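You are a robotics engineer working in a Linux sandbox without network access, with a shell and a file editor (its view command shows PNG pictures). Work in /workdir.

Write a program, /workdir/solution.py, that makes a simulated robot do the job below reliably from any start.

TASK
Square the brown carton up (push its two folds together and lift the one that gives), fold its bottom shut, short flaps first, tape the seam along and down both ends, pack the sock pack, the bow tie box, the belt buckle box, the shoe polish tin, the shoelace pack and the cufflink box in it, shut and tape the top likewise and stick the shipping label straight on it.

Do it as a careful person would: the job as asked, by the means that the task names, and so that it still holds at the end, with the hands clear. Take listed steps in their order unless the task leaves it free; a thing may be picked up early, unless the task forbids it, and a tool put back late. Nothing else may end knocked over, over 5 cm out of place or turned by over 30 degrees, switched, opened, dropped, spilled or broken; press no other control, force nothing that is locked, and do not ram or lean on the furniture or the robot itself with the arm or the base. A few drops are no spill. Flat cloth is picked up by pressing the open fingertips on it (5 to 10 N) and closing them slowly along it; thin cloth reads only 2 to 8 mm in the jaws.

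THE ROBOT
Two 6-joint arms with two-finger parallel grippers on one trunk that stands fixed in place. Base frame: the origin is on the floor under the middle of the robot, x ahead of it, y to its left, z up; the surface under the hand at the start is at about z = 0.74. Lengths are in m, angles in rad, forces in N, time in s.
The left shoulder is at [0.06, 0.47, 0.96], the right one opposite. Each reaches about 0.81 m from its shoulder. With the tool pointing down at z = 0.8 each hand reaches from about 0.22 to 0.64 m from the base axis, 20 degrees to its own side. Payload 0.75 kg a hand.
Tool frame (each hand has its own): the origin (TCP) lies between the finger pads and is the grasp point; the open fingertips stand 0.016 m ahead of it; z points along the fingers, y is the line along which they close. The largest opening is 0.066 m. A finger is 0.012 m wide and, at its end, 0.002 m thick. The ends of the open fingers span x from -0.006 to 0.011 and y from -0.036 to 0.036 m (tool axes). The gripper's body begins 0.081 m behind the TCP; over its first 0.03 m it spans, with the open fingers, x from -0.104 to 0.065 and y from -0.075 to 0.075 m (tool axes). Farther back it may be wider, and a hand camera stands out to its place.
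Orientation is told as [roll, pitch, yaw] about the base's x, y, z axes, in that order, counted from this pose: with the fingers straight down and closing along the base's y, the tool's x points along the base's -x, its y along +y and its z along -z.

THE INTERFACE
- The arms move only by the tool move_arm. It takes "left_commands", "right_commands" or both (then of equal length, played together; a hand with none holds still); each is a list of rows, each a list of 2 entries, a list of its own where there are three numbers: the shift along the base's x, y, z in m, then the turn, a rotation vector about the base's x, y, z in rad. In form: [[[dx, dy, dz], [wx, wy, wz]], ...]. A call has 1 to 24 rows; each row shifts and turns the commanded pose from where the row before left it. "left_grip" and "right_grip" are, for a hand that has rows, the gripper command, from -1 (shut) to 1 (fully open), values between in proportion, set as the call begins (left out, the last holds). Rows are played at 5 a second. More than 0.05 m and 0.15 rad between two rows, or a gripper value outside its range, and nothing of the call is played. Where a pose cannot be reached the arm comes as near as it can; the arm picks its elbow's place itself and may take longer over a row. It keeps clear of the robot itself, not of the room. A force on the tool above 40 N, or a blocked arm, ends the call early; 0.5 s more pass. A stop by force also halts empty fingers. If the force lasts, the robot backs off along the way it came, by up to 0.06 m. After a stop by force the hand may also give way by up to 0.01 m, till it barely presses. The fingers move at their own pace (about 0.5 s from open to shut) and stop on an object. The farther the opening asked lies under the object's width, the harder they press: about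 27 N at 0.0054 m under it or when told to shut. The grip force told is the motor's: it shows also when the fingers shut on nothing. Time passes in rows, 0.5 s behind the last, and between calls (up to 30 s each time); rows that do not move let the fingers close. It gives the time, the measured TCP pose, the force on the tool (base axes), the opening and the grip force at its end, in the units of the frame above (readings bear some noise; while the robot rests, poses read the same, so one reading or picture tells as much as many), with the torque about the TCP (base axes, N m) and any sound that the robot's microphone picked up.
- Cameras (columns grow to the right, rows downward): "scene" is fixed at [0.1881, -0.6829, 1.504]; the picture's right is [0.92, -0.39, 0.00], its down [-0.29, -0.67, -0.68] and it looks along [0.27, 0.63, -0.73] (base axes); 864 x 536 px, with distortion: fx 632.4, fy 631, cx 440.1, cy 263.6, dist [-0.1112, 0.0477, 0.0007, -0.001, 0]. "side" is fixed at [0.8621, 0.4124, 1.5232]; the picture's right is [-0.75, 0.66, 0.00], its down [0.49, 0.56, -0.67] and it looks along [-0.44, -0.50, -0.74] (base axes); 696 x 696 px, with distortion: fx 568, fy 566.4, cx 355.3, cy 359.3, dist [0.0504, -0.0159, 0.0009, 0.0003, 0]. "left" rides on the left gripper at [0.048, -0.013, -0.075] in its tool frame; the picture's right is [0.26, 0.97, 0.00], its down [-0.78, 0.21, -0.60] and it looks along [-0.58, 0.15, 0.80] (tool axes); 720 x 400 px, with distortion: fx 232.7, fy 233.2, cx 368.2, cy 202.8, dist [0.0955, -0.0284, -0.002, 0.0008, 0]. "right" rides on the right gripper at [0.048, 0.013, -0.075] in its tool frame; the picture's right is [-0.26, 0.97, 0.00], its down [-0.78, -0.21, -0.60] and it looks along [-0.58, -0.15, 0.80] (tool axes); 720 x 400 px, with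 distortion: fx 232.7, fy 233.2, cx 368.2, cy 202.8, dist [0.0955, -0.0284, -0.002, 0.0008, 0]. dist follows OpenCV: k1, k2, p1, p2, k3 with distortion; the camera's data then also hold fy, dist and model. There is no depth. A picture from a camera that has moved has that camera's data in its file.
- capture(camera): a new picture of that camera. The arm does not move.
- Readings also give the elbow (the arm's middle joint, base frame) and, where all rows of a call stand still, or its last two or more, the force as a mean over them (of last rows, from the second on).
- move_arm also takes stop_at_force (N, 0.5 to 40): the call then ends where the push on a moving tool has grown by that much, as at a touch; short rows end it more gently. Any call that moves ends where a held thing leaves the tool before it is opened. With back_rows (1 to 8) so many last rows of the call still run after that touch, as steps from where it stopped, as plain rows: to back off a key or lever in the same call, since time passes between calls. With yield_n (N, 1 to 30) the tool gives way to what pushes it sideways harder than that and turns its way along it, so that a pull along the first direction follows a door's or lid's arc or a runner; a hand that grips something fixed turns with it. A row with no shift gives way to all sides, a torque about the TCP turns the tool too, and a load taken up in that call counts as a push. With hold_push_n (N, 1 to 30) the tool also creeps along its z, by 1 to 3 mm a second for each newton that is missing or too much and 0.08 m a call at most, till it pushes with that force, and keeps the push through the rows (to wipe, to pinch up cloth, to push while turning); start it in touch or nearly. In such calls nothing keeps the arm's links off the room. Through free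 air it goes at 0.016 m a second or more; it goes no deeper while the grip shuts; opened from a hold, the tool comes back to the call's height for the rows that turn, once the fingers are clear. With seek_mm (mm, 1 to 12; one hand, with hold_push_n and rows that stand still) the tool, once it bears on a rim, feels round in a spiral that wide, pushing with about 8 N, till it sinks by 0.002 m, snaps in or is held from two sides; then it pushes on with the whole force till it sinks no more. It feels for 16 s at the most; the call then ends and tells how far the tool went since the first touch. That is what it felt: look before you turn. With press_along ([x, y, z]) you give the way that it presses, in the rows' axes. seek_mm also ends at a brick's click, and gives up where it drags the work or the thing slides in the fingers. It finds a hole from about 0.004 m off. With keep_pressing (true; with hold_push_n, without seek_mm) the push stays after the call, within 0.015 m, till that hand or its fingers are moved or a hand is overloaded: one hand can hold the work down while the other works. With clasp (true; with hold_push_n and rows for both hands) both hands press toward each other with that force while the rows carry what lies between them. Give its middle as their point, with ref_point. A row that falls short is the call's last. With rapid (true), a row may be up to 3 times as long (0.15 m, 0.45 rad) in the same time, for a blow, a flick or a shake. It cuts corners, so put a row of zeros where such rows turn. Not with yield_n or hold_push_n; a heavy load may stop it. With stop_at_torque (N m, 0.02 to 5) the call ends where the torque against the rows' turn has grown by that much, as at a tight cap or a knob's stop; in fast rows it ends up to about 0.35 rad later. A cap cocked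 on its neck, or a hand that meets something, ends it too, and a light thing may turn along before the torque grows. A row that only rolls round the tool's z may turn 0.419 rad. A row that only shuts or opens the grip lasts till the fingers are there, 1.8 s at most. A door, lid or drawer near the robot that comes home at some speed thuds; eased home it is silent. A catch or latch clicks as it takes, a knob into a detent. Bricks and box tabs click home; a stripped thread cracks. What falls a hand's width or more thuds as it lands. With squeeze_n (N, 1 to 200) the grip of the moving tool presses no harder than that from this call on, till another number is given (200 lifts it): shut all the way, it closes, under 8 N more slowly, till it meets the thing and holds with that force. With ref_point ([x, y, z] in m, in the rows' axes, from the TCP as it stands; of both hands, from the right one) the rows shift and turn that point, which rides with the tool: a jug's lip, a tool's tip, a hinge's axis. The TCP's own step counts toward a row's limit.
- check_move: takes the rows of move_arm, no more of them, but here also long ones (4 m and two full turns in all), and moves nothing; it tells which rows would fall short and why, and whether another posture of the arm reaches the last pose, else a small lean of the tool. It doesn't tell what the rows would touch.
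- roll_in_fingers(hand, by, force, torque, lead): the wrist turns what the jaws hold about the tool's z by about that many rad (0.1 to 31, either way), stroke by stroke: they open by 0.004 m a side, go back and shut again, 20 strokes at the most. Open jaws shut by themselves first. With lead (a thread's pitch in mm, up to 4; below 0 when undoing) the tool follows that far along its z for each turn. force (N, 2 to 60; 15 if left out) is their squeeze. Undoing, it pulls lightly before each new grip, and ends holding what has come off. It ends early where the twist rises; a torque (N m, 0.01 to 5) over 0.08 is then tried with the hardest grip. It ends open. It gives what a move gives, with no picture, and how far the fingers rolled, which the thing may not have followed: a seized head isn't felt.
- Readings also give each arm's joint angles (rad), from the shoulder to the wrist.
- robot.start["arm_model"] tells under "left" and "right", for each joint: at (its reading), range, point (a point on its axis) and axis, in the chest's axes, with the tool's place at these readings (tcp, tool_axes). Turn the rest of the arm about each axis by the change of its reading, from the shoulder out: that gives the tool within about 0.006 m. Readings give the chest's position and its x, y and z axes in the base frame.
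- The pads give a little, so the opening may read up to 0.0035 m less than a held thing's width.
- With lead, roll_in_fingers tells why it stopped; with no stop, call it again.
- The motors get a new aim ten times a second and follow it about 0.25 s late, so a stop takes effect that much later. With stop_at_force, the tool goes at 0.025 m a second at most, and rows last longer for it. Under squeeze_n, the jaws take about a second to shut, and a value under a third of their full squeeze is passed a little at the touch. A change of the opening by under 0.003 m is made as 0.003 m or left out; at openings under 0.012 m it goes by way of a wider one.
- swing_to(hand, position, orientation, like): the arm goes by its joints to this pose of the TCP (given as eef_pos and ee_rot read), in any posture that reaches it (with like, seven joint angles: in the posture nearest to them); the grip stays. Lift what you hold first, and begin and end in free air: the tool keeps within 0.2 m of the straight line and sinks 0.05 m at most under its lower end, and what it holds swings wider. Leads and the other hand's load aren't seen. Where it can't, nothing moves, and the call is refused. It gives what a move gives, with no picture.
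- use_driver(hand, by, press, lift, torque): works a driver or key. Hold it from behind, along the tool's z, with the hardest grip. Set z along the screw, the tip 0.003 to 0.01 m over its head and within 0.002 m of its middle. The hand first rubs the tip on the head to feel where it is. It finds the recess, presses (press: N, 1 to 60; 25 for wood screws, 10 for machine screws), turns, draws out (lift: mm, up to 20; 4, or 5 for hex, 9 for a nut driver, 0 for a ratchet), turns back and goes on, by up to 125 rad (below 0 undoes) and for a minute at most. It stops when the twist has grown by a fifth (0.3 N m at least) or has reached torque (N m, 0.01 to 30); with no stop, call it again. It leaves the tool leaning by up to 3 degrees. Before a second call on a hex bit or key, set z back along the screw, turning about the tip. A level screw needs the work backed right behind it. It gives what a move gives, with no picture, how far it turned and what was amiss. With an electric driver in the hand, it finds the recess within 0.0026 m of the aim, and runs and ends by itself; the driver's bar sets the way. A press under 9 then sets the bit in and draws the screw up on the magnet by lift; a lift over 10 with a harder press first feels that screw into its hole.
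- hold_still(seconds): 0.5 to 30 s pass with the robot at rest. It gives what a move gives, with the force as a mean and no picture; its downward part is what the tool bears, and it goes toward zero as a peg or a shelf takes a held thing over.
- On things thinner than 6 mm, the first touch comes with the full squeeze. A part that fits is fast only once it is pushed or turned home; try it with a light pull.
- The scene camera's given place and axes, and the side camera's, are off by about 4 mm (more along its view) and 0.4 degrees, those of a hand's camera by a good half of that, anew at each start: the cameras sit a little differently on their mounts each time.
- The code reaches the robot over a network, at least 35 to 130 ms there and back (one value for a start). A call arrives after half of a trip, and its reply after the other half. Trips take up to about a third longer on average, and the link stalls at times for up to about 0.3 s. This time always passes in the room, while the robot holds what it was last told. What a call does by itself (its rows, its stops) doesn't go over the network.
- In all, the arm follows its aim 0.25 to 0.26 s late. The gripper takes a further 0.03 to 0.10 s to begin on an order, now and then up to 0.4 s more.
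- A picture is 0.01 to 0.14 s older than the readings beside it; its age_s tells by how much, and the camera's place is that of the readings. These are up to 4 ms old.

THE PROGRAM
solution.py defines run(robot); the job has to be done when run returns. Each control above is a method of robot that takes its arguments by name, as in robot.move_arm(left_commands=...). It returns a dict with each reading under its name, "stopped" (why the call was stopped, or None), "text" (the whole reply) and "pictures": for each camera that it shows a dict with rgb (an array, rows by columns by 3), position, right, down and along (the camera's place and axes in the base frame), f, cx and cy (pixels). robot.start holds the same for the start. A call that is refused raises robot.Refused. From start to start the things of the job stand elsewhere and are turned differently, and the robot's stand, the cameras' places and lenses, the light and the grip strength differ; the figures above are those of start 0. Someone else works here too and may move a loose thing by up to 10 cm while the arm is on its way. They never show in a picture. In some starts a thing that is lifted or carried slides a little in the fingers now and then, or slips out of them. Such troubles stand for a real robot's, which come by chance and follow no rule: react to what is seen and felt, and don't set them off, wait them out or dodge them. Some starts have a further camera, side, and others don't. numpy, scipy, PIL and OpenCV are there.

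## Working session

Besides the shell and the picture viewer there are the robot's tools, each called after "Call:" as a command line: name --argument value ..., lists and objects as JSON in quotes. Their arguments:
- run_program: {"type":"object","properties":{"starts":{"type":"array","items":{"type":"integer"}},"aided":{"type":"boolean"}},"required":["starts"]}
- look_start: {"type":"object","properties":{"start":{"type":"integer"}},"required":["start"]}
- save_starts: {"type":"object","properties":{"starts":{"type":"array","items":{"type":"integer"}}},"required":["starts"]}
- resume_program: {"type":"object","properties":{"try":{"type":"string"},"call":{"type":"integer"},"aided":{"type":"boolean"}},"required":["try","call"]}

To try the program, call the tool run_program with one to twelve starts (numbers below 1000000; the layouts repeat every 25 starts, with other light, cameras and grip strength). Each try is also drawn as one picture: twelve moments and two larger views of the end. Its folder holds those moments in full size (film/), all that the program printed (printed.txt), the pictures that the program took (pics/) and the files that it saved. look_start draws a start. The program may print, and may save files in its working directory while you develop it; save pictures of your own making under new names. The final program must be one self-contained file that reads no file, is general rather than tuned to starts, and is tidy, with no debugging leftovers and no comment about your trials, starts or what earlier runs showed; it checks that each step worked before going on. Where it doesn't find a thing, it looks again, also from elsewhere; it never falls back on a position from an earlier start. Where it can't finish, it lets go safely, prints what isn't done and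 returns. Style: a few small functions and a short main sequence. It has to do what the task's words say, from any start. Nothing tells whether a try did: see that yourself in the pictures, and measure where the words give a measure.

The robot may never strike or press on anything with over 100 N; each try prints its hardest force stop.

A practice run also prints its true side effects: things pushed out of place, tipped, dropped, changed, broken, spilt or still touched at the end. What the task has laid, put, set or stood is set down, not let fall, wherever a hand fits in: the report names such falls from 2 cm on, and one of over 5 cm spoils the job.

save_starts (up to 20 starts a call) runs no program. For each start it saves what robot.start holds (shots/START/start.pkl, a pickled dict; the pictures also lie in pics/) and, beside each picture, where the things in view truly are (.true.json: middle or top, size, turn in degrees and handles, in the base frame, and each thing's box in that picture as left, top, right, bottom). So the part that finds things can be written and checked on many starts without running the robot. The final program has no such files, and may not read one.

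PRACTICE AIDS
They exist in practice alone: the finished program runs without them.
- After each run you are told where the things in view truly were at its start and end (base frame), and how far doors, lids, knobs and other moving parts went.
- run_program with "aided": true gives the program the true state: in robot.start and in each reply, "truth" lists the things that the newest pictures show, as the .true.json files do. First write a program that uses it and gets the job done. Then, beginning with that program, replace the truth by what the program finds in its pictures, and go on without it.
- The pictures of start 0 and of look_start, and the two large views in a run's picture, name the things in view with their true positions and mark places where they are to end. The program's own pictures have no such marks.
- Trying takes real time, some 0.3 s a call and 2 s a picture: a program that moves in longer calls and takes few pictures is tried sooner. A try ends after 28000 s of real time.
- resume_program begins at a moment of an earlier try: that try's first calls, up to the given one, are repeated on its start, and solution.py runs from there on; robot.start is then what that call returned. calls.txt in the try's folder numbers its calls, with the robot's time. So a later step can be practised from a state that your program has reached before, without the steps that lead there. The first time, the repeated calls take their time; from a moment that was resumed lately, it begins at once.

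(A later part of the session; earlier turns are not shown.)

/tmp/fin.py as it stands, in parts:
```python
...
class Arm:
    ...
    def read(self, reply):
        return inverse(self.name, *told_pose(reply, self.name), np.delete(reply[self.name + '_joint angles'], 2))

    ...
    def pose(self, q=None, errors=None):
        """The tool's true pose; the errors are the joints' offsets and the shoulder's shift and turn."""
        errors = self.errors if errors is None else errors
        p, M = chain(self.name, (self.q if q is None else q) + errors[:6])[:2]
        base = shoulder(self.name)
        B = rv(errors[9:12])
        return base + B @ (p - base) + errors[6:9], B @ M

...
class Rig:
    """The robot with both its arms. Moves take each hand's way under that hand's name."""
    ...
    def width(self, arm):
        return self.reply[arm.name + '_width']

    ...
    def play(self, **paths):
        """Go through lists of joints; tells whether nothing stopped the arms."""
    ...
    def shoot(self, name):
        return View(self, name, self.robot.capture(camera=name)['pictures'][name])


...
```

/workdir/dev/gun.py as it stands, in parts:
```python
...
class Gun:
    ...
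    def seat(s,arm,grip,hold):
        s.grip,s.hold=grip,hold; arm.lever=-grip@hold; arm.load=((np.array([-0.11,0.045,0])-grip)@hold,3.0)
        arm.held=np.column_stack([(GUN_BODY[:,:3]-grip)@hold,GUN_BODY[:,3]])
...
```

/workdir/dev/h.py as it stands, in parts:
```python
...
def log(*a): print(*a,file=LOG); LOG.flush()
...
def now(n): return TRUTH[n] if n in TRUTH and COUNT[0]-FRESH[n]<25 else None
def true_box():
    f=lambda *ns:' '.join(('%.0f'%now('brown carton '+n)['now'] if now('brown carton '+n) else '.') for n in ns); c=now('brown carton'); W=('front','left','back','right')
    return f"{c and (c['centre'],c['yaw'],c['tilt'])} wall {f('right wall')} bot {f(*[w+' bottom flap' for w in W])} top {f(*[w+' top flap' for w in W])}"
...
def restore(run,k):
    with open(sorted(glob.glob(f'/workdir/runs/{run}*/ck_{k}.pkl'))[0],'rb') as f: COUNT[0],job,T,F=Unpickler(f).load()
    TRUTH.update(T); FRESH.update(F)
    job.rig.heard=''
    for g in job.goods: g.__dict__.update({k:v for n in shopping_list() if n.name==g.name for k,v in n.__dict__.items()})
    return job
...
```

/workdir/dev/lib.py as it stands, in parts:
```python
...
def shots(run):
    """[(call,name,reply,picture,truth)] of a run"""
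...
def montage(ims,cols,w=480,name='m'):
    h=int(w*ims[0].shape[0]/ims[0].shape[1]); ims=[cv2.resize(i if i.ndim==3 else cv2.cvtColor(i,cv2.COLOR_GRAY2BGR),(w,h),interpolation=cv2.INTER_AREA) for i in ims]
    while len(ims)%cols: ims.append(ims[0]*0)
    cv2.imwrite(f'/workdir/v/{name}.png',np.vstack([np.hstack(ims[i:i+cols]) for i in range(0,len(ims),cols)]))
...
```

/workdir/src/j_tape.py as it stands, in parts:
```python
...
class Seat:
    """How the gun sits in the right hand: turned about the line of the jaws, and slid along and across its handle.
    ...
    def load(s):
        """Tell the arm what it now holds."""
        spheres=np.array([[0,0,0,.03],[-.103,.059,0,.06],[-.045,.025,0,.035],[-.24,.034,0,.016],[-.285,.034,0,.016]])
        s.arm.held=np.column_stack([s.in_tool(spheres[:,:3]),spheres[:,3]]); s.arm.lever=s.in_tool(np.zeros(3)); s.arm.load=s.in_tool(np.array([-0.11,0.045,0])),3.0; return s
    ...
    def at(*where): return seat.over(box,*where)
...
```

```bash
cd /workdir && cat src/d_vision.py
```

```text
SECTION='Seeing'
NOTE="Paints: hue and its spread (degrees), then the ranges of saturation and of brightness against the table's."
CARD=(32,10,0.2,1.1,0.12,9); BLUE=(212,8,0.3,1.1,0.12,9); ORANGE=(33,7,0.53,1.1,0.12,9); WHITE=(0,180,-1,0.14,1.03,9); DARK=(0,180,-1,1.1,-1,0.5)
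LIGHT=(0,180,-1,0.2,0.7,9); PRINT='grey print on a light ground'
def table_grey(rgb):
    """The colour that the grey table has in a picture."""
    some=cv2.GaussianBlur(rgb,(0,0),0.7)[::4,::4].reshape(-1,3)+2.; red,green,blue=np.log(some).T
    grey=some[(np.abs(red-blue-0.08)<0.25)&(np.abs(red+blue-2*green)<0.16)&(some[:,1]>70)]
    return np.float32(np.median(grey[grey[:,1]>=np.percentile(grey[:,1],60)],0) if len(grey)>100 else [150,146,137])
class View:
    """A picture, and where its camera was once the errors of the arm and of the mount are allowed for."""
    def __init__(s,rig,name,picture):
        s.name=name; s.rgb=picture['rgb']; s.grey=table_grey(s.rgb); s.size=np.array(s.rgb.shape[1::-1]); s.maps={}
        s.focus=np.array([picture['f'],picture.get('fy',picture['f'])]); s.centre=np.array([picture['cx'],picture['cy']]); s.dist=np.array(picture.get('dist',[0]*5),float)
        s.mount=np.array(picture['position']),tool(picture['along'],np.array(picture['down'])); s.arm=rig.arms.get(name)
        if s.arm: p,M=told_pose(rig.reply,name); s.q=s.arm.read(rig.reply); s.mount=(s.mount[0]-p)@M,M.T@s.mount[1]
        s.correct(s.arm.errors if s.arm else rig.scene_errors); s.ignore([])
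    def correct(s,errors):
        p,M=s.arm.pose(s.q,errors) if s.arm else (np.zeros(3),np.eye(3))
        s.position=p+M@(s.mount[0]+errors[-6:-3]); s.axes=M@rv(errors[-3:])@s.mount[1]; return s
    def project(s,points):
        local=(np.atleast_2d(points)-s.position)@s.axes; x,y=local[:,:2].T/local[:,2]; k1,k2,p1,p2,k3=s.dist; r=np.minimum(x*x+y*y,3); g=1+k1*r+k2*r*r+k3*r**3
        return np.column_stack([x*g+2*p1*x*y+p2*(r+2*x*x),y*g+p1*(r+2*y*y)+2*p2*x*y])*s.focus+s.centre
    def sees(s,points):
        ahead=(points-s.position)@s.axes[:,2]>0.02; return ahead&(np.abs(s.project(points)-s.size/2)<s.size/2-4).all(1)
    def rays(s,pixels):
        flat=((pixels-s.centre)/s.focus).reshape(-1,1,2); flat=cv2.undistortPointsIter(flat,np.eye(3),s.dist,None,None,(3,30,1e-8))[:,0]
        return np.column_stack([flat,np.ones(len(flat))])@s.axes.T
    def sample(s,picture,points): return ndimage.map_coordinates(picture,s.project(points).T[::-1],order=1)
    def colour(s): return (cv2.GaussianBlur(s.rgb.astype(np.float32),(0,0),0.7)+2)/s.grey
    def hsv(s):
        """Hue, saturation, and brightness against that of the table near by."""
        hue,saturation,value=cv2.split(cv2.cvtColor(s.colour(),cv2.COLOR_RGB2HSV)); grey=((saturation<0.12)&(value>0.55))[::4,::4]; coarse=value[::4,::4]; level=1
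        for limit in (0.45,0.2,0.12,0.08):
            weight=np.float32(grey&(np.abs(coarse/level-1)<limit)); level=(ndimage.gaussian_filter(weight*coarse,14)+0.01)/(ndimage.gaussian_filter(weight,14)+0.01)
        return hue,saturation,value/cv2.resize(level,value.shape[::-1])
    def likeness(s,paint):
        """How much each pixel speaks for (up to 100) or against (down to -100) a paint; the dark robot and gleams say nothing."""
        if paint not in s.maps:
            hue,saturation,value=s.hsv()
            def disc(size): return cv2.getStructuringElement(cv2.MORPH_ELLIPSE,[2*round(size*s.focus[0]/max(s.position[2]-TABLE,0.1)/2)+3]*2)
            def closed(picture,size): return cv2.morphologyEx(picture,cv2.MORPH_CLOSE,disc(size))
            if paint==PRINT:
                ground=closed(value,0.005); plain=cv2.erode(ramp(saturation,0.2,0.14)*ramp(value,0.25,0.35),np.ones((5,5)))
                ink=(ground-value)*ramp(ground,0.8,0.9)*plain; like=closed(ramp(ink/np.maximum(cv2.dilate(ink,disc(0.03)),0.2),0.25,0.45),0.021)
            else:
                shade,spread,pale,deep,dim,bright=paint; like=ramp(np.abs(wrap(hue-shade,360)),spread+5,spread)*ramp(np.minimum(value-dim,bright-value),-0.03,0.03)
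                like=closed(like*ramp(np.minimum(saturation-pale,deep-saturation),-0.05,0.05),0.003)
            mute=((value<0.42)|(value>0.7)&ndimage.binary_fill_holes(like>0.5))*ramp(saturation,0.35,0.25)
            s.maps=dict(list(s.maps.items())[-1:]); s.maps[paint]=np.int8(100*(like-(1-like)*(1-mute)))
        return s.maps[paint]
    def card_edges(s):
        """A map whose steps are the carton's outline, and where the robot hides that outline."""
        if 'edges' not in s.maps:
            colour=s.colour(); red,green,blue=cv2.split(np.log(colour)); value=colour.max(2)
            card=ramp(red-blue,0.1,0.4)*ramp(np.abs(green-0.6*red-0.4*blue),0.22,0.14); dark=((value<0.42)&(card<0.6))|(value<0.16)
            s.maps['edges']=np.uint8(255*np.maximum(card,ramp(value,0.55,0.25))),cv2.dilate(cv2.morphologyEx(dark.astype(np.uint8),cv2.MORPH_OPEN,np.ones((7,7))),np.ones((5,5)))
        return s.maps['edges']
    def mask(s,hulls):
        """The picture of some convex hulls, and the slices of the whole picture that it covers."""
        shapes=[np.clip(s.project(points),-2000,2000) for points in hulls if ((points-s.position)@s.axes[:,2]).min()>0.01] or [np.full((3,2),-9.)]
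        low=np.clip(np.vstack(shapes).min(0).astype(int)-1,0,s.size-1); high=np.clip(np.vstack(shapes).max(0).astype(int)+3,low+1,s.size); mask=np.zeros((high-low)[::-1],np.uint8)
        for shape in shapes: cv2.fillConvexPoly(mask,cv2.convexHull(((shape-low)*16).astype(np.int32)),255,cv2.LINE_AA,4)
        return mask/np.float32(255),np.s_[low[1]:high[1],low[0]:high[0]]
    def ignore(s,solids):
        """From now on, leave out the pixels in which these solids show."""
        mask,window=s.mask(map(corners,solids)); s.heed=np.ones(s.size[::-1],bool); s.heed[window]=mask<0.5
    def blobs(s,paint,height,least,most):
        """Where the patches of a paint with an area between least and most lie, if they are that high above the table."""
        _,_,stats,middles=cv2.connectedComponentsWithStats((s.likeness(paint)*s.heed>20).astype(np.uint8))
        rays=s.rays(np.nan_to_num(middles)); depth=(TABLE+height-s.position[2])/rays[:,2]; points=s.position+rays*depth[:,None]; area=stats[:,4]*(depth/s.focus[0])**2
        return list(points[(depth>0)&(area>least)&(area<most)&(points[:,0]>0.2)&(points[:,0]<0.8)&(np.abs(points[:,1])<0.75),:2][:20])
    def cover(s,paint,hulls,weight=1):
        """Sum of a paint's likeness over the picture of some convex hulls, and the area of that picture; a weight of -1 cuts a hole."""
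        mask,window=s.mask(hulls); like=s.likeness(paint)[window]*s.heed[window]*mask; return weight*like.sum()/100,weight*np.abs(like).sum()/100
def drum(middle,radius,half): return np.array([[radius*np.cos(a),radius*np.sin(a),z] for a in np.arange(24)*np.pi/12 for z in (-half,half)])+middle
def agreement(views,parts):
    """How many more pixels speak for the parts (paint, hulls) than against them, and that as a share."""
    score,area=np.sum([view.cover(*part) for view in views for part in parts],0); return score,score/max(area,100)
def match(views,model,guesses,steps,keep=2):
    """The parameters near the best guesses at which a model's parts fit the views best, and how well they fit the clearest views."""
    def cost(x): return -agreement(views,model(x))[0]
    found=[minimize(cost,x,method='Nelder-Mead',options=dict(initial_simplex=np.vstack([x,x+np.diag(steps)]),xatol=0.04*min(steps),fatol=5,maxfev=60*len(x))) for x in sorted(map(np.array,guesses),key=cost)[:keep]]
    if not found: return None,-1
    x=min(found,key=lambda result:result.fun).x; return x,agreement(sorted(views,key=lambda view:agreement([view],model(x)))[-4:],model(x))[1]
def struck(view,pixels,solids):
    """Whether the rays through some pixels meet any of the solids."""
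    rays=view.rays(pixels); hit=np.zeros(len(rays),bool)
    for middle,M,half in solids:
        way=rays@M+1e-12; start=(view.position-middle)@M; enter=((-np.sign(way)*half-start)/way).max(1)
        hit|=(enter>0)&(enter<((np.sign(way)*half-start)/way).min(1))
    return hit
def points_on(solids,which,local):
    middles,axes,_=stack(solids); return middles[which]+np.einsum('nij,nj->ni',axes[which],local)
def outline(view,solids):
    """Points on the outline of some boards: which board, where on it, the pixel, and the outward normal."""
    samples=[]
    for k,(_,_,half) in enumerate(solids):
        for axis in (0,1):
            shares=np.linspace(-1,1,int(half[axis]/0.004)+2)[1:-1]
            samples+=[[k,*half*np.insert([a,b],axis,share),axis] for a in (-1.,1.) for b in (-1,1) for share in shares]
    samples=np.array(samples); samples=samples[view.sees(points_on(solids,samples[:,0].astype(int),samples[:,1:4]))]; which,local=samples[:,0].astype(int),samples[:,1:4]
    if not len(which): return which,local,np.zeros((0,2)),np.zeros((0,2))
    pixels=view.project(points_on(solids,which,local)); along=view.project(points_on(solids,which,local+0.001*np.eye(3)[samples[:,4].astype(int)]))-pixels
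    normals=along[:,::-1]*[1,-1]/(norm(along)[:,None]+1e-9); ahead,behind=(struck(view,pixels+side*normals,solids) for side in (0.3,-0.3))
    normals[ahead]*=-1; keep=(ahead!=behind)&~struck(view,pixels+4*normals,solids)
    return which[keep],local[keep],pixels[keep],normals[keep]
def seek_edges(view,pixels,normals,reach):
    """For each pixel: whether it is in sight, whether the card ends within reach along its normal, and where."""
    steps=np.arange(-reach-4,reach+5); line=(pixels[:,None]+steps[None,:,None]*normals[:,None]).transpose(2,0,1)[::-1]; card,hidden=view.card_edges()
    card=ndimage.map_coordinates(card,line,float,order=1,mode='nearest')/255; hidden=ndimage.map_coordinates(hidden,line,order=0,cval=1)
    fall=ndimage.correlate1d(card,[.25]*4+[0]+[-.25]*4)[:,4:-4]*(1-ndimage.maximum_filter1d(hidden,9)[:,4:-4]); best=(fall-0.25*np.abs(steps[4:-4])/reach).argmax(1)
    weight=np.maximum(-np.diff(card),0)*(np.abs(steps[:-1]+0.5-steps[best+4,None])<2.6); offset=weight@(steps[:-1]+0.5)/(weight.sum(1)+1e-6)
    return hidden[:,reach+4]==0,(fall[np.arange(len(best)),best]>0.5)&(weight.sum(1)>0.3),pixels+offset[:,None]*normals
def fit_outline(guess,sigma,model,reaches):
    """Fit a model, which gives boards and views, to the card's outline; also tells the share of the outline that agrees."""
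    x=guess
    for reach in reaches:
        solids,views=model(x); found=[]; in_sight=0
        for view in views:
            which,local,pixels,normals=outline(view,solids); seen,there,edges=seek_edges(view,pixels,normals,reach)
            found.append((which[there],local[there],edges[there],normals[there])); in_sight+=seen.sum()
        def misses(x):
            solids,views=model(x)
            return np.concatenate([((view.project(points_on(solids,which,local))-edges)*normals).sum(1) for view,(which,local,edges,normals) in zip(views,found)])
        def cost(x):
            miss=misses(x)/max(reach/4,0.8); return np.r_[0.5*np.sign(miss)*np.sqrt(np.log1p(miss**2)),(x-guess)/sigma]
        x=least_squares(cost,x,x_scale=sigma,max_nfev=12).x
    return x,(np.abs(misses(x))<2).sum()/max(in_sight,50)
def view_pose(arm,target,eye,roll):
    """Tool pose whose camera, at the eye, has the target a little above the fingers."""
    M=tool(target-eye,np.cross(Z,target-shoulder(arm.name)))@rz(roll)@ry(0.3); return eye-M@[0.048,0.013*SIDE[arm.name],-0.075],M
def look(rig,arm,target,stands,solids):
    """Views of a target from some stands (back, aside, above, roll), moved along the line of sight where need be."""
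    ahead=unit((target-shoulder(arm.name))*[1,1,0]); views=[]
    for back,aside,above,roll in stands:
        for more in (0,0.04,-0.04,0.08,-0.08,0.12,-0.12,0.16,0.2,0.25,0.3,0.35):
            eye=np.minimum(target-ahead*(back+more)+np.cross(Z,ahead)*aside+Z*above,[0.54,1,2])
            try:
                q=arm.solve(view_pose(arm,target,eye,roll),WRISTS[0])
                if q[2]>0.8 and min(gaps(body(arm,q),stack(ROOM+solids)).min(),own_room(body(arm,q))+0.012)>0.02: travel(rig,arm,q,solids); views.append(rig.shoot(arm.name)); break
            except Unreachable: continue
    return views
```

```bash
cd /workdir; grep -E '#g|!!' runs/088_start59/log.txt | cut -c1-150; python3 - <<'P'
exec(open('/workdir/dev/lib.py').read())
S=shots('088')
ims=[cv2.imread(s[3]['file']) for s in S if s[1]=='right']
ims=[(255*(i/255.)**0.7).astype(np.uint8) for i in ims]
montage(ims[:12],3,480); print(len(ims))
P
```

```text
#g 1127 (array([38, -9, 38]), -29.0, 93) 0.0218
#g 1130 (array([39, -8, 42]), -55.0, 75) 0.0218
#g 1133 (array([39, -9, 42]), -71.0, 66) 0.0218
#g 1136 (array([ 39, -12,  44]), -116.0, 54) 0.0218
#g 1139 (array([ 39, -15,  47]), -165.0, 49) 0.0218
#g 1142 (array([ 40, -17,  46]), 155.0, 51) 0.0218
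#g 1145 (array([ 40, -20,  45]), 124.0, 58) 0.0218
#g 1148 (array([ 41, -22,  43]), 98.0, 66) 0.0218
#g 1151 (array([ 41, -22,  42]), 81.0, 73) 0.0218
   !! 1152 ['heard: thud', 'stopped in row 8 (right hand): the held thing left the tool; the commanded pose is now the measured one']
#g 1154 (array([ 248, -130,  -39]), 81.0, 73) 0.0
10
```

View /workdir/v/m.png

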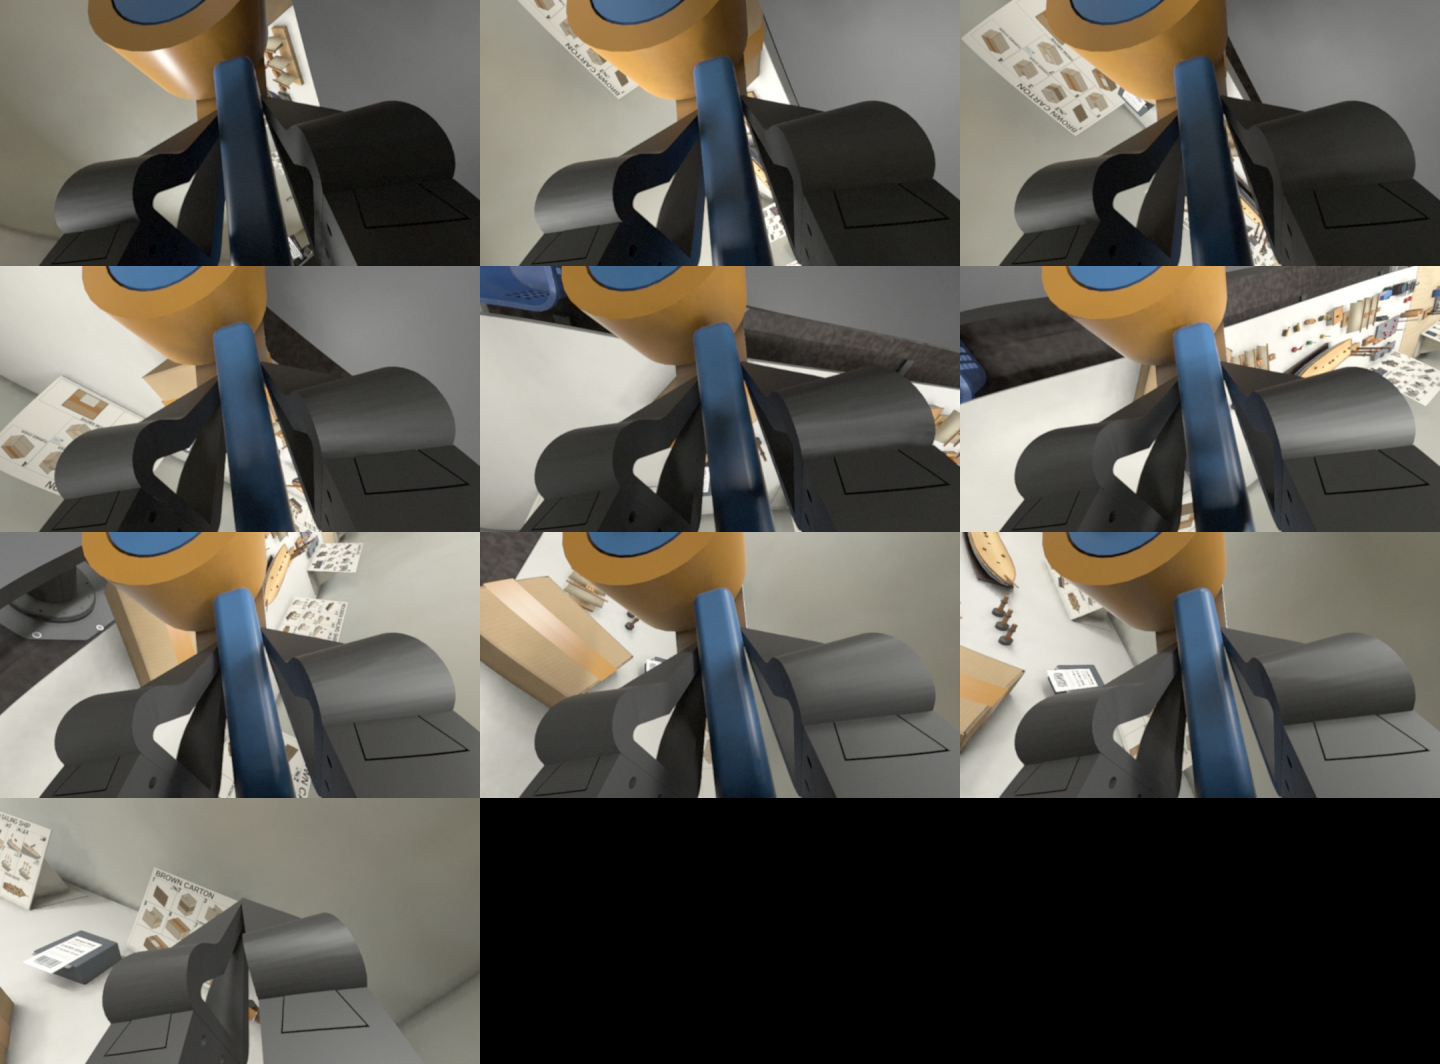

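```bash
cd /workdir && tail -16 runs/088_start59/log.txt | cut -c1-170; tail -12 runs/088_start59/calls.txt; sed -n '1228,1237p' runs/086_start59/calls.txt
```

```text
1144 capture right
1145 capture scene
#g 1145 (array([ 40, -20,  45]), 124.0, 58) 0.0218
1146 m r at [ 0.408 -0.306  1.252] err [-17   0  21] rot [ 10  12 -50] push [0. 0. 0.] w 0.0218 q [-0.03 -0.33  1.82  1.34  1.17  0.52] F [9.2, -1.2, 1.1]
1147 capture right
1148 capture scene
#g 1148 (array([ 41, -22,  43]), 98.0, 66) 0.0218
1149 m r at [ 0.418 -0.401  1.311] err [-17   0  20] rot [ 24  19 -45] push [0. 0. 0.] w 0.0218 q [-0.3  -0.43  1.89  1.63  1.09  0.51] F [8.5, -1.9, 1.7]
1150 capture right
1151 capture scene
#g 1151 (array([ 41, -22,  42]), 81.0, 73) 0.0218
1152 m r at [ 0.531 -0.546  1.16 ] err [0 0 0] rot [0 0 0] push [0. 0. 0.] w 0.0 q [-0.45 -0.07  2.03  1.99  0.88  0.51] F [0.3, 0.0, -0.8]
   !! 1152 ['heard: thud', 'stopped in row 8 (right hand): the held thing left the tool; the commanded pose is now the measured one']
1153 capture right
1154 capture scene
#g 1154 (array([ 248, -130,  -39]), 81.0, 73) 0.0
1250 2253.6 s move_arm
1251 2253.7 s capture
1252 2253.8 s capture
1253 2255.2 s move_arm
1254 2255.2 s capture
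1255 2255.3 s capture
1256 2256.5 s move_arm
1257 2256.6 s capture
1258 2256.7 s capture
1259 2259.5 s move_arm
1260 2259.6 s capture
1261 2259.7 s capture
1228 2230.7 s move_arm
1229 2232.9 s move_arm
1230 2234.4 s move_arm
1231 2239.9 s move_arm
1232 2244.7 s move_arm
1233 2247.3 s move_arm
1234 2252.7 s move_arm
1235 2255.4 s move_arm
1236 2256.3 s swing_to
1237 2258.3 s move_arm
```

```bash
cd /workdir && python3 - <<'P'
exec(open('/workdir/dev/lib.py').read())
job=restore('086_start59',11); r=job.rig.right; seat=Seat(r,(0.19,0,0))
W=[[1.95,0.65,1.43,-1.16,1.61,0.85],[1.67,0.46,1.3,-0.57,1.67,0.47],[-0.3,-0.35,1.89,1.67,1.14,0.4],[-0.48,-0.02,1.98,1.85,0.88,0.55],[-0.59,0.43,2.1,2.39,0.72,0.38],[-0.57,0.47,2.02,2.42,0.54,0.47]]
for a,b in zip(W,W[1:]):
    for q in np.linspace(a,b,4)[1:]:
        p,M=r.pose(q); G=M@seat.M.T; print(q.round(2),p.round(2),'roller',(p-G@seat.grip).round(2),'g in G',(G.T@-Z).round(2),'g in tool',(M.T@-Z).round(2))
P
grep -B8 -A3 -n 'left the tool' runs/082_start69/log.txt | cut -c1-140 | tail -14; cat runs/088_start59/printed.txt; python3 -c "
import json; print(json.load(open('/workdir/runs/088_start59/pics/'+sorted(__import__('os').listdir('/workdir/runs/088_start59/pics'))[-2])))" | cut -c1-400
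```

```text
[ 1.86  0.59  1.39 -0.96  1.63  0.72] [0.09 0.   0.97] roller [ 0.18 -0.11  0.84] g in G [ 0.52 -0.84 -0.17] g in tool [0.22 0.84 0.5 ]
[ 1.76  0.52  1.34 -0.77  1.65  0.6 ] [ 0.11 -0.01  0.98] roller [ 0.16 -0.14  0.85] g in G [ 0.57 -0.74 -0.35] g in tool [0.12 0.74 0.66]
[ 1.67  0.46  1.3  -0.57  1.67  0.47] [ 0.13 -0.02  0.99] roller [ 0.13 -0.16  0.86] g in G [ 0.62 -0.6  -0.51] g in tool [0.04 0.6  0.8 ]
[1.01 0.19 1.5  0.18 1.49 0.45] [ 0.25 -0.1   1.02] roller [ 0.1  -0.13  0.9 ] g in G [ 0.67  0.14 -0.73] g in tool [-0.09 -0.14  0.99]
[ 0.36 -0.08  1.69  0.92  1.32  0.42] [ 0.37 -0.19  1.13] roller [ 0.25 -0.05  1.11] g in G [ 0.3   0.77 -0.57] g in tool [-0.22 -0.77  0.6 ]
[-0.3  -0.35  1.89  1.67  1.14  0.4 ] [ 0.44 -0.4   1.29] roller [ 0.45 -0.24  1.39] g in G [-0.34  0.91 -0.25] g in tool [-0.41 -0.91 -0.08]
[-0.36 -0.24  1.92  1.73  1.05  0.45] [ 0.48 -0.45  1.25] roller [ 0.53 -0.3   1.36] g in G [-0.44  0.8  -0.4 ] g in tool [-0.59 -0.8  -0.06]
[-0.42 -0.13  1.95  1.79  0.97  0.5 ] [ 0.52 -0.5   1.2 ] roller [ 0.61 -0.38  1.31] g in G [-0.51  0.67 -0.54] g in tool [-0.74 -0.67 -0.01]
[-0.48 -0.02  1.98  1.85  0.88  0.55] [ 0.54 -0.56  1.14] roller [ 0.66 -0.47  1.25] g in G [-0.52  0.51 -0.68] g in tool [-0.85 -0.51  0.07]
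[-0.52  0.13  2.02  2.03  0.83  0.49] [ 0.55 -0.6   1.06] roller [ 0.7  -0.56  1.18] g in G [-0.53  0.35 -0.77] g in tool [-0.93 -0.35  0.12]
[-0.55  0.28  2.06  2.21  0.77  0.44] [ 0.55 -0.65  0.98] roller [ 0.72 -0.65  1.08] g in G [-0.48  0.18 -0.86] g in tool [-0.96 -0.18  0.22]
[-0.59  0.43  2.1   2.39  0.72  0.38] [ 0.53 -0.68  0.89] roller [ 0.71 -0.72  0.96] g in G [-0.36  0.04 -0.93] g in tool [-0.93 -0.04  0.36]
[-0.58  0.44  2.07  2.4   0.66  0.41] [ 0.54 -0.69  0.88] roller [ 0.71 -0.74  0.95] g in G [-0.32  0.02 -0.95] g in tool [-0.92 -0.02  0.4 ]
[-0.58  0.46  2.05  2.41  0.6   0.44] [ 0.54 -0.7   0.88] roller [ 0.71 -0.75  0.93] g in G [-0.28  0.01 -0.96] g in tool [-0.9  -0.01  0.43]
[-0.57  0.47  2.02  2.42  0.54  0.47] [ 0.54 -0.7   0.87] roller [ 0.71 -0.77  0.92] g in G [-0.25 -0.01 -0.97] g in tool [-0.88  0.01  0.47]
499-381 capture right
--
601-   !! 457 ['heard: snap']
602-458 m l at [ 0.401 -0.022  0.997] err [-1  1 -1] rot [1 1 2] push [0. 0. 0.] w 0.0 q [ 0.88  0.59  1.    0.31  1.13 -1.38] F [0.2, 1.7, 
603-459 m l at [0.49  0.589 1.059] err [ 350 -173   33] rot [  112   244 -1474] push [0. 0. 0.] w 0.0 q [-0.31 -0.07  1.75  0.13  0.89 -0.63
604-460 m l at [0.141 0.758 1.025] err [ 0 -3 -2] rot [9 1 2] push [0. 0. 0.] w 0.0 q [-1.29 -0.61  2.37 -0.02  0.69  0.02] F [0.8, 4.9, 4.2
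605-461 m r at [ 0.22  -0.246  1.008] err [ -1  47 -86] rot [-699 -459  783] push [0. 0. 0.] w 0.0228 q [0.93 0.05 1.78 0.01 1.79 0.59] F [5
606-462 m r at [ 0.217 -0.293  1.093] err [-3  0 -1] rot [-1 -1  5] push [0. 0. 0.] w 0.0224 q [ 0.21 -0.26  2.06  0.81  1.86  0.52] F [7.7,
607-463 m r at [ 0.459 -0.575  0.886] err [18 38 30] rot [ -34 -105  180] push [0. 0. 0.] w 0.0221 q [-0.59  0.24  2.43  1.99  0.86  0.42] F
608-464 m r at [ 0.441 -0.611  0.859] err [0 0 0] rot [0 0 0] push [0. 0. 0.] w 0.0 q [-0.65  0.27  2.46  2.09  0.78  0.41] F [-0.5, 0.2, 1.
609:   !! 464 ['stopped in row 2 (right hand): the held thing left the tool; the commanded pose is now the measured one']
610-465 s r at [ 0.443 -0.612  0.86 ] err [2 1 4] rot [  3 -12   5] push [0. 0. 0.] w 0.0 q [-0.65  0.27  2.45  2.08  0.77  0.43] F [-4.3, 4
611-466 m r at [ 0.443 -0.612  0.774] err [2 0 4] rot [ -1 -15  -3] push [0. 0. 0.] w 0.0 q [-0.53  0.43  2.3   1.91  0.39  0.64] F [-6.7, 2
612-467 m r at [ 0.441 -0.612  0.764] err [0 1 0] rot [ 3 -3  3] push [0. 0. 0.] w 0.0 q [-0.53  0.46  2.29  1.89  0.38  0.65] F [-6.8, 2.4,
{'position': [0.3202, 0.3729, 1.6212], 'right': [-0.989, -0.1479, 0.0], 'down': [-0.1219, 0.815, -0.5665], 'along': [0.0838, -0.5603, -0.824], 'f': 562.4, 'cx': 440.1, 'cy': 263.6, 'fy': 561.1, 'dist': [-0.1112, 0.0477, 0.0007, -0.001, 0], 'model': 'radial', 'age_s': 0.027}
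```

```bash
cd /workdir && cat > dev/x3.py <<'P'
def gun_in_hand(rig):
    t=now('blue tape gun'); p,M=rig.at(rig.right)
    return t and (t['centre'],np.round(M.T@(np.array(t['centre'])-p)*1000).astype(int),t['yaw'],t.get('tilt'))
def run(robot):
    rig=Rig(robot); right=rig.right; log(robot.start['text']); log(right.q)
    rig.shoot('right'); rig.shoot('scene'); log('#g',COUNT[0],gun_in_hand(rig),rig.width(right))
P
EXP=dev/x3.py ./mk
```

```text
(no output)
```

Call:
resume_program --try "087_start201" --call 1064 --aided true

```text
start 201: the program ran to its end; ended at 2032 s after 2 calls; force stops 0; side effects: tape gun on the floor; picture: runs/089_start201/film.png
truly, at the start (base frame, m): brown carton middle [0.468, -0.1, 0.742], turned -65.0 degrees; sock pack middle [0.352, 0.13, 0.759], turned -177.0 degrees; brown carton inside top [0.425, -0.12, 0.828], turned -65.0 degrees; bow tie box middle [0.463, 0.122, 0.753], turned -141.0 degrees; belt buckle box middle [0.427, 0.224, 0.752], turned 52.0 degrees; shoe polish tin middle [0.511, 0.233, 0.751], turned -92.0 degrees; shoelace pack middle [0.561, 0.13, 0.75], turned -71.0 degrees; cufflink box middle [0.312, 0.27, 0.755], turned -97.0 degrees; shipping label middle [0.649, 0.141, 0.815], turned -82.0 degrees; brown carton left bottom flap middle [0.369, -0.108, 0.749], turned to 0.0 degrees (shut 90.0, open 0.0); brown carton front bottom flap middle [0.381, -0.141, 0.742], turned to 0.0 degrees (shut 90.0, open 0.0); brown carton left wall middle [0.453, -0.069, 0.749], turned to 2.0 degrees (shut 90.0, open 0.0); small sail middle [0.405, 0.331, 0.779], turned -90.0 degrees; brown carton back bottom flap middle [0.453, -0.295, 0.752], turned to 0.0 degrees (shut 90.0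, open 0.0); small sail middle [0.405, 0.386, 0.779], turned -90.0 degrees; brown carton left top flap middle [0.537, -0.03, 0.749], turned to 0.0 degrees (shut 90.0, open 0.0)
truly, at the end (base frame, m): brown carton middle [0.475, 0.016, 0.795], turned -50.0 degrees; sock pack middle [0.44, -0.012, 0.766], turned -46.0 degrees; brown carton inside top [0.409, -0.041, 0.748], turned -50.0 degrees; bow tie box middle [0.384, -0.062, 0.76], turned -49.0 degrees; belt buckle box middle [0.438, -0.014, 0.797], turned -46.0 degrees; shoe polish tin middle [0.431, -0.019, 0.82], turned 127.0 degrees; shoelace pack middle [0.385, -0.06, 0.783], turned -48.0 degrees; cufflink box middle [0.384, -0.069, 0.808], turned 45.0 degrees; shipping label middle [0.649, 0.141, 0.815], turned -82.0 degrees; brown carton back wall middle [0.343, -0.097, 0.795], turned to 90.1 degrees (shut 90.0, open 0.0); brown carton back top flap middle [0.376, -0.069, 0.848], turned to 90.4 degrees (shut 90.0, open 0.0); brown carton left top flap middle [0.358, 0.02, 0.84], turned to 95.3 degrees (shut 90.0, open 0.0); brown carton left wall middle [0.33, 0.052, 0.795], turned to 89.9 degrees (shut 90.0, open 0.0); brown carton left bottom flap middle [0.358, 0.019, 0.745], turned to 89.7 degrees (shut 90.0, open 0.0); brown carton back bottom flap middle [0.376, -0.069, 0.742], turned to 90.0 degrees (shut 90.0, open 0.0); brown carton front top flap middle [0.442, -0.012, 0.848], turned to 90.6 degrees (shut 90.0, open 0.0)
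truly, parts that move: brown carton left bottom flap turns from 90 (shut) to 0 (open) degrees: 0 at the start, 0 to 164.4 on the way, 89.7 at the end; brown carton front bottom flap turns from 90 (shut) to 0 (open) degrees: 0 at the start, -38.2 to 90.7 on the way, 90 at the end; brown carton left wall turns from 90 (shut) to 0 (open) degrees: 2 at the start, 2 to 135 on the way, 89.9 at the end; brown carton back bottom flap turns from 90 (shut) to 0 (open) degrees: 0 at the start, -42 to 90.7 on the way, 90 at the end; brown carton left top flap turns from 90 (shut) to 0 (open) degrees: 0 at the start, 0 to 159.9 on the way, 95.3 at the end; brown carton front top flap turns from 90 (shut) to 0 (open) degrees: 0 at the start, -42.1 to 90.6 on the way, 90.6 at the end; brown carton back wall turns from 90 (shut) to 0 (open) degrees: 178 at the start, 45 to 178 on the way, 90.1 at the end; brown carton right bottom flap turns from 90 (shut) to 0 (open) degrees: -0 at the start, -0 to 156.2 on the way, 89.9 at the end
```

```bash
cd /workdir; cat runs/089*/log.txt | cut -c1-250
```

```text
clock: 2031.5
left_eef_pos: [0.1393, 0.7586, 1.0328]
left_ee_rot: [-0.004, -0.698, 1.304]
left_force: [0.4, 1.0, 1.3]
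left_moment: [-0.14, 0.07, -0.01]
left_width: 0.0
left_grip_force: 25.1
left_joint angles: [-1.307, -0.614, 0.0, 2.363, 0.007, 0.695, -0.009]
left_elbow: [0.028, 0.3501, 1.24]
right_eef_pos: [0.1557, -0.0707, 0.9285]
right_ee_rot: [-0.133, 0.236, 0.801]
right_force: [-1.2, -5.4, -0.3]
right_moment: [0.14, 0.0, -0.02]
right_width: 0.0
right_grip_force: 25.8
right_joint angles: [1.333, 0.422, 0.0, 1.447, 0.003, 1.543, 0.517]
right_elbow: [0.102, -0.2971, 1.2089]
right joints allow a turn about the tool's z of: [2.443, -3.491]
chest position: [-0.0002, -0.0, 0.96]
chest axes: [[1.0, 0.0, 0.0], [0.0, 1.0, 0.0], [0.0, 0.0, 1.0]]
heard: thud
stopped in row 6 (right hand): the held thing left the tool; the commanded pose is now the measured one
[1.334 0.422 1.448 0.004 1.542 0.516]
1 capture right
2 capture scene
#g 2 None 0.0
```

```bash
cd /workdir && cat > dev/x3.py <<'P'
def gun_in_hand(rig):
    t=now('blue tape gun'); p,M=rig.at(rig.right)
    return t and (t['centre'],np.round(M.T@(np.array(t['centre'])-p)*1000).astype(int),t['yaw'],t.get('tilt'))
def run(robot):
    rig=Rig(robot); right=rig.right; log(robot.start['text'][300:]); log(right.q); right.grip=-1; Seat(right).load(); right.in_step=True
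    def snap():
        rig.shoot('right'); rig.shoot('scene'); log('#g',COUNT[0],gun_in_hand(rig),rig.width(right),true_box())
    snap()
    for q in np.linspace(right.q,[1.334,0.422,1.448,0.004,1.542,0.516],5)[1:]:
        ok=rig.play(right=[q]); snap()
        if not ok: return
P
EXP=dev/x3.py ./mk
```

```text
(no output)
```

Call:
resume_program --try "087_start201" --call 1063 --aided true

```text
start 201: the program ran to its end; ended at 2034 s after 14 calls; force stops 0; side effects: tape gun is still touched; picture: runs/090_start201/film.png
truly, at the start (base frame, m): brown carton middle [0.468, -0.1, 0.742], turned -65.0 degrees; sock pack middle [0.352, 0.13, 0.759], turned -177.0 degrees; brown carton inside top [0.425, -0.12, 0.828], turned -65.0 degrees; bow tie box middle [0.463, 0.122, 0.753], turned -141.0 degrees; belt buckle box middle [0.427, 0.224, 0.752], turned 52.0 degrees; shoe polish tin middle [0.511, 0.233, 0.751], turned -92.0 degrees; shoelace pack middle [0.561, 0.13, 0.75], turned -71.0 degrees; cufflink box middle [0.312, 0.27, 0.755], turned -97.0 degrees; shipping label middle [0.649, 0.141, 0.815], turned -82.0 degrees; brown carton left bottom flap middle [0.369, -0.108, 0.749], turned to 0.0 degrees (shut 90.0, open 0.0); brown carton front bottom flap middle [0.381, -0.141, 0.742], turned to 0.0 degrees (shut 90.0, open 0.0); brown carton left wall middle [0.453, -0.069, 0.749], turned to 2.0 degrees (shut 90.0, open 0.0); small sail middle [0.405, 0.331, 0.779], turned -90.0 degrees; brown carton back bottom flap middle [0.453, -0.295, 0.752], turned to 0.0 degrees (shut 90.0, open 0.0); small sail middle [0.405, 0.386, 0.779], turned -90.0 degrees; brown carton left top flap middle [0.537, -0.03, 0.749],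 turned to 0.0 degrees (shut 90.0, open 0.0)
truly, at the end (base frame, m): brown carton middle [0.442, 0.0, 0.795], turned -39.0 degrees; sock pack middle [0.414, -0.034, 0.766], turned -36.0 degrees; brown carton inside top [0.388, -0.067, 0.748], turned -39.0 degrees; bow tie box middle [0.369, -0.092, 0.76], turned -39.0 degrees; belt buckle box middle [0.413, -0.035, 0.797], turned -36.0 degrees; shoe polish tin middle [0.408, -0.041, 0.82], turned 137.0 degrees; shoelace pack middle [0.37, -0.089, 0.783], turned -37.0 degrees; cufflink box middle [0.371, -0.098, 0.808], turned 55.0 degrees; shipping label middle [0.649, 0.141, 0.815], turned -82.0 degrees; blue tape gun middle [0.212, -0.075, 0.895], turned -56.0 degrees; brown carton left top flap middle [0.326, -0.018, 0.84], turned to 95.3 degrees (shut 90.0, open 0.0); brown carton left wall middle [0.292, 0.009, 0.795], turned to 89.9 degrees (shut 90.0, open 0.0); brown carton back top flap middle [0.36, -0.102, 0.848], turned to 90.5 degrees (shut 90.0, open 0.0); brown carton back wall middle [0.333, -0.135, 0.795], turned to 90.1 degrees (shut 90.0, open 0.0); brown carton left bottom flap middle [0.326, -0.018, 0.745], turned to 89.7 degrees (shut 90.0, open 0.0); brown carton front top flap middle [0.415, -0.033, 0.848], turned to 90.6 degrees (shut 90.0, open 0.0)
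truly, parts that move: brown carton left bottom flap turns from 90 (shut) to 0 (open) degrees: 0 at the start, 0 to 164.4 on the way, 89.7 at the end; brown carton front bottom flap turns from 90 (shut) to 0 (open) degrees: 0 at the start, -38.2 to 90.7 on the way, 90 at the end; brown carton left wall turns from 90 (shut) to 0 (open) degrees: 2 at the start, 2 to 135 on the way, 89.9 at the end; brown carton back bottom flap turns from 90 (shut) to 0 (open) degrees: 0 at the start, -42 to 90.7 on the way, 90 at the end; brown carton left top flap turns from 90 (shut) to 0 (open) degrees: 0 at the start, 0 to 159.9 on the way, 95.3 at the end; brown carton front top flap turns from 90 (shut) to 0 (open) degrees: 0 at the start, -42.1 to 90.6 on the way, 90.6 at the end; brown carton back wall turns from 90 (shut) to 0 (open) degrees: 178 at the start, 45 to 178 on the way, 90.1 at the end; brown carton right bottom flap turns from 90 (shut) to 0 (open) degrees: -0 at the start, -0 to 156.2 on the way, 89.9 at the end
```

```bash
cd /workdir; grep -v capture runs/090*/log.txt | cut -c1-250; python3 - <<'P'
exec(open('/workdir/dev/lib.py').read())
S=shots('090')
ims=[cv2.imread(s[3]['file']) for s in S if s[1]=='right']
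sc=[cv2.imread(s[3]['file'])[130:430,130:670] for s in S if s[1]=='scene']
ims=[(255*(i/255.)**0.7).astype(np.uint8) for p in zip(ims,sc) for i in p]
montage(ims[:10],2,540); print(len(ims))
P
```

```text
f_pos: [0.1254, -0.0268, 0.9836]
right_ee_rot: [-0.67, -0.065, 1.08]
right_force: [11.3, 0.9, -10.2]
right_moment: [0.72, -2.08, 1.31]
right_width: 0.0217
right_grip_force: 33.1
right_joint angles: [1.67, 0.517, 0.0, 1.227, -0.585, 1.737, 0.614]
right_elbow: [0.04, -0.2711, 1.1909]
right joints allow a turn about the tool's z of: [2.443, -3.665]
chest position: [-0.0002, -0.0, 0.96]
chest axes: [[1.0, 0.0, 0.0], [0.0, 1.0, 0.0], [0.0, 0.0, 1.0]]
heard: snap
[ 1.669  0.515  1.23  -0.585  1.734  0.615]
#g 2 ([0.171, -0.06, 0.947], array([ 10, -21,  63]), -52.0, 81) 0.0217 ([0.434, -0.004, 0.795], -35.0, 90) wall . bot . 90 . . top 91 95 90 .
3 m r at [ 0.13  -0.044  0.984] err [-8 -4 20] rot [42 23  1] push [0. 0. 0.] w 0.0224 q [ 1.59  0.43  1.3  -0.41  1.69  0.59] F [6.3, 15.1, -3.3]
#g 5 ([0.18, -0.064, 0.937], array([-10, -24,  67]), -51.0, 80) 0.0224 ([0.434, -0.004, 0.795], -35.0, 90) wall . bot . 90 . . top 91 95 90 .
6 m r at [ 0.149 -0.058  0.971] err [ 3 -5 23] rot [ 55  -9 -15] push [0. 0. 0.] w 0.0199 q [ 1.5   0.4   1.36 -0.29  1.63  0.58] F [10.8, 15.5, -1.9]
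#g 8 ([0.195, -0.078, 0.918], array([-14, -26,  67]), -59.0, 81) 0.0199 ([0.434, -0.004, 0.795], -35.0, 90) wall . bot . 90 . . top 91 95 90 .
9 m r at [ 0.143 -0.069  0.968] err [-9 -6 32] rot [ 77   8 -21] push [0. 0. 0.] w 0.0109 q [ 1.42  0.35  1.43 -0.12  1.58  0.56] F [5.5, 8.5, 9.0]
#g 11 ([0.2, -0.069, 0.905], array([-44, -30,  66]), -51.0, 87) 0.0109 ([0.442, 0.0, 0.795], -39.0, 90) wall . bot . 90 . . top 91 95 90 .
12 m r at [ 0.153 -0.075  0.963] err [-3 -5 35] rot [ 99 -14 -36] push [0. 0. 0.] w 0.0105 q [1.33 0.31 1.5  0.02 1.51 0.54] F [9.9, 7.0, 10.7]
#g 14 ([0.212, -0.075, 0.895], array([-53, -37,  63]), -56.0, 88) 0.0105 ([0.442, 0.0, 0.795], -39.0, 90) wall . bot . 90 . . top 91 95 90 .
10
```

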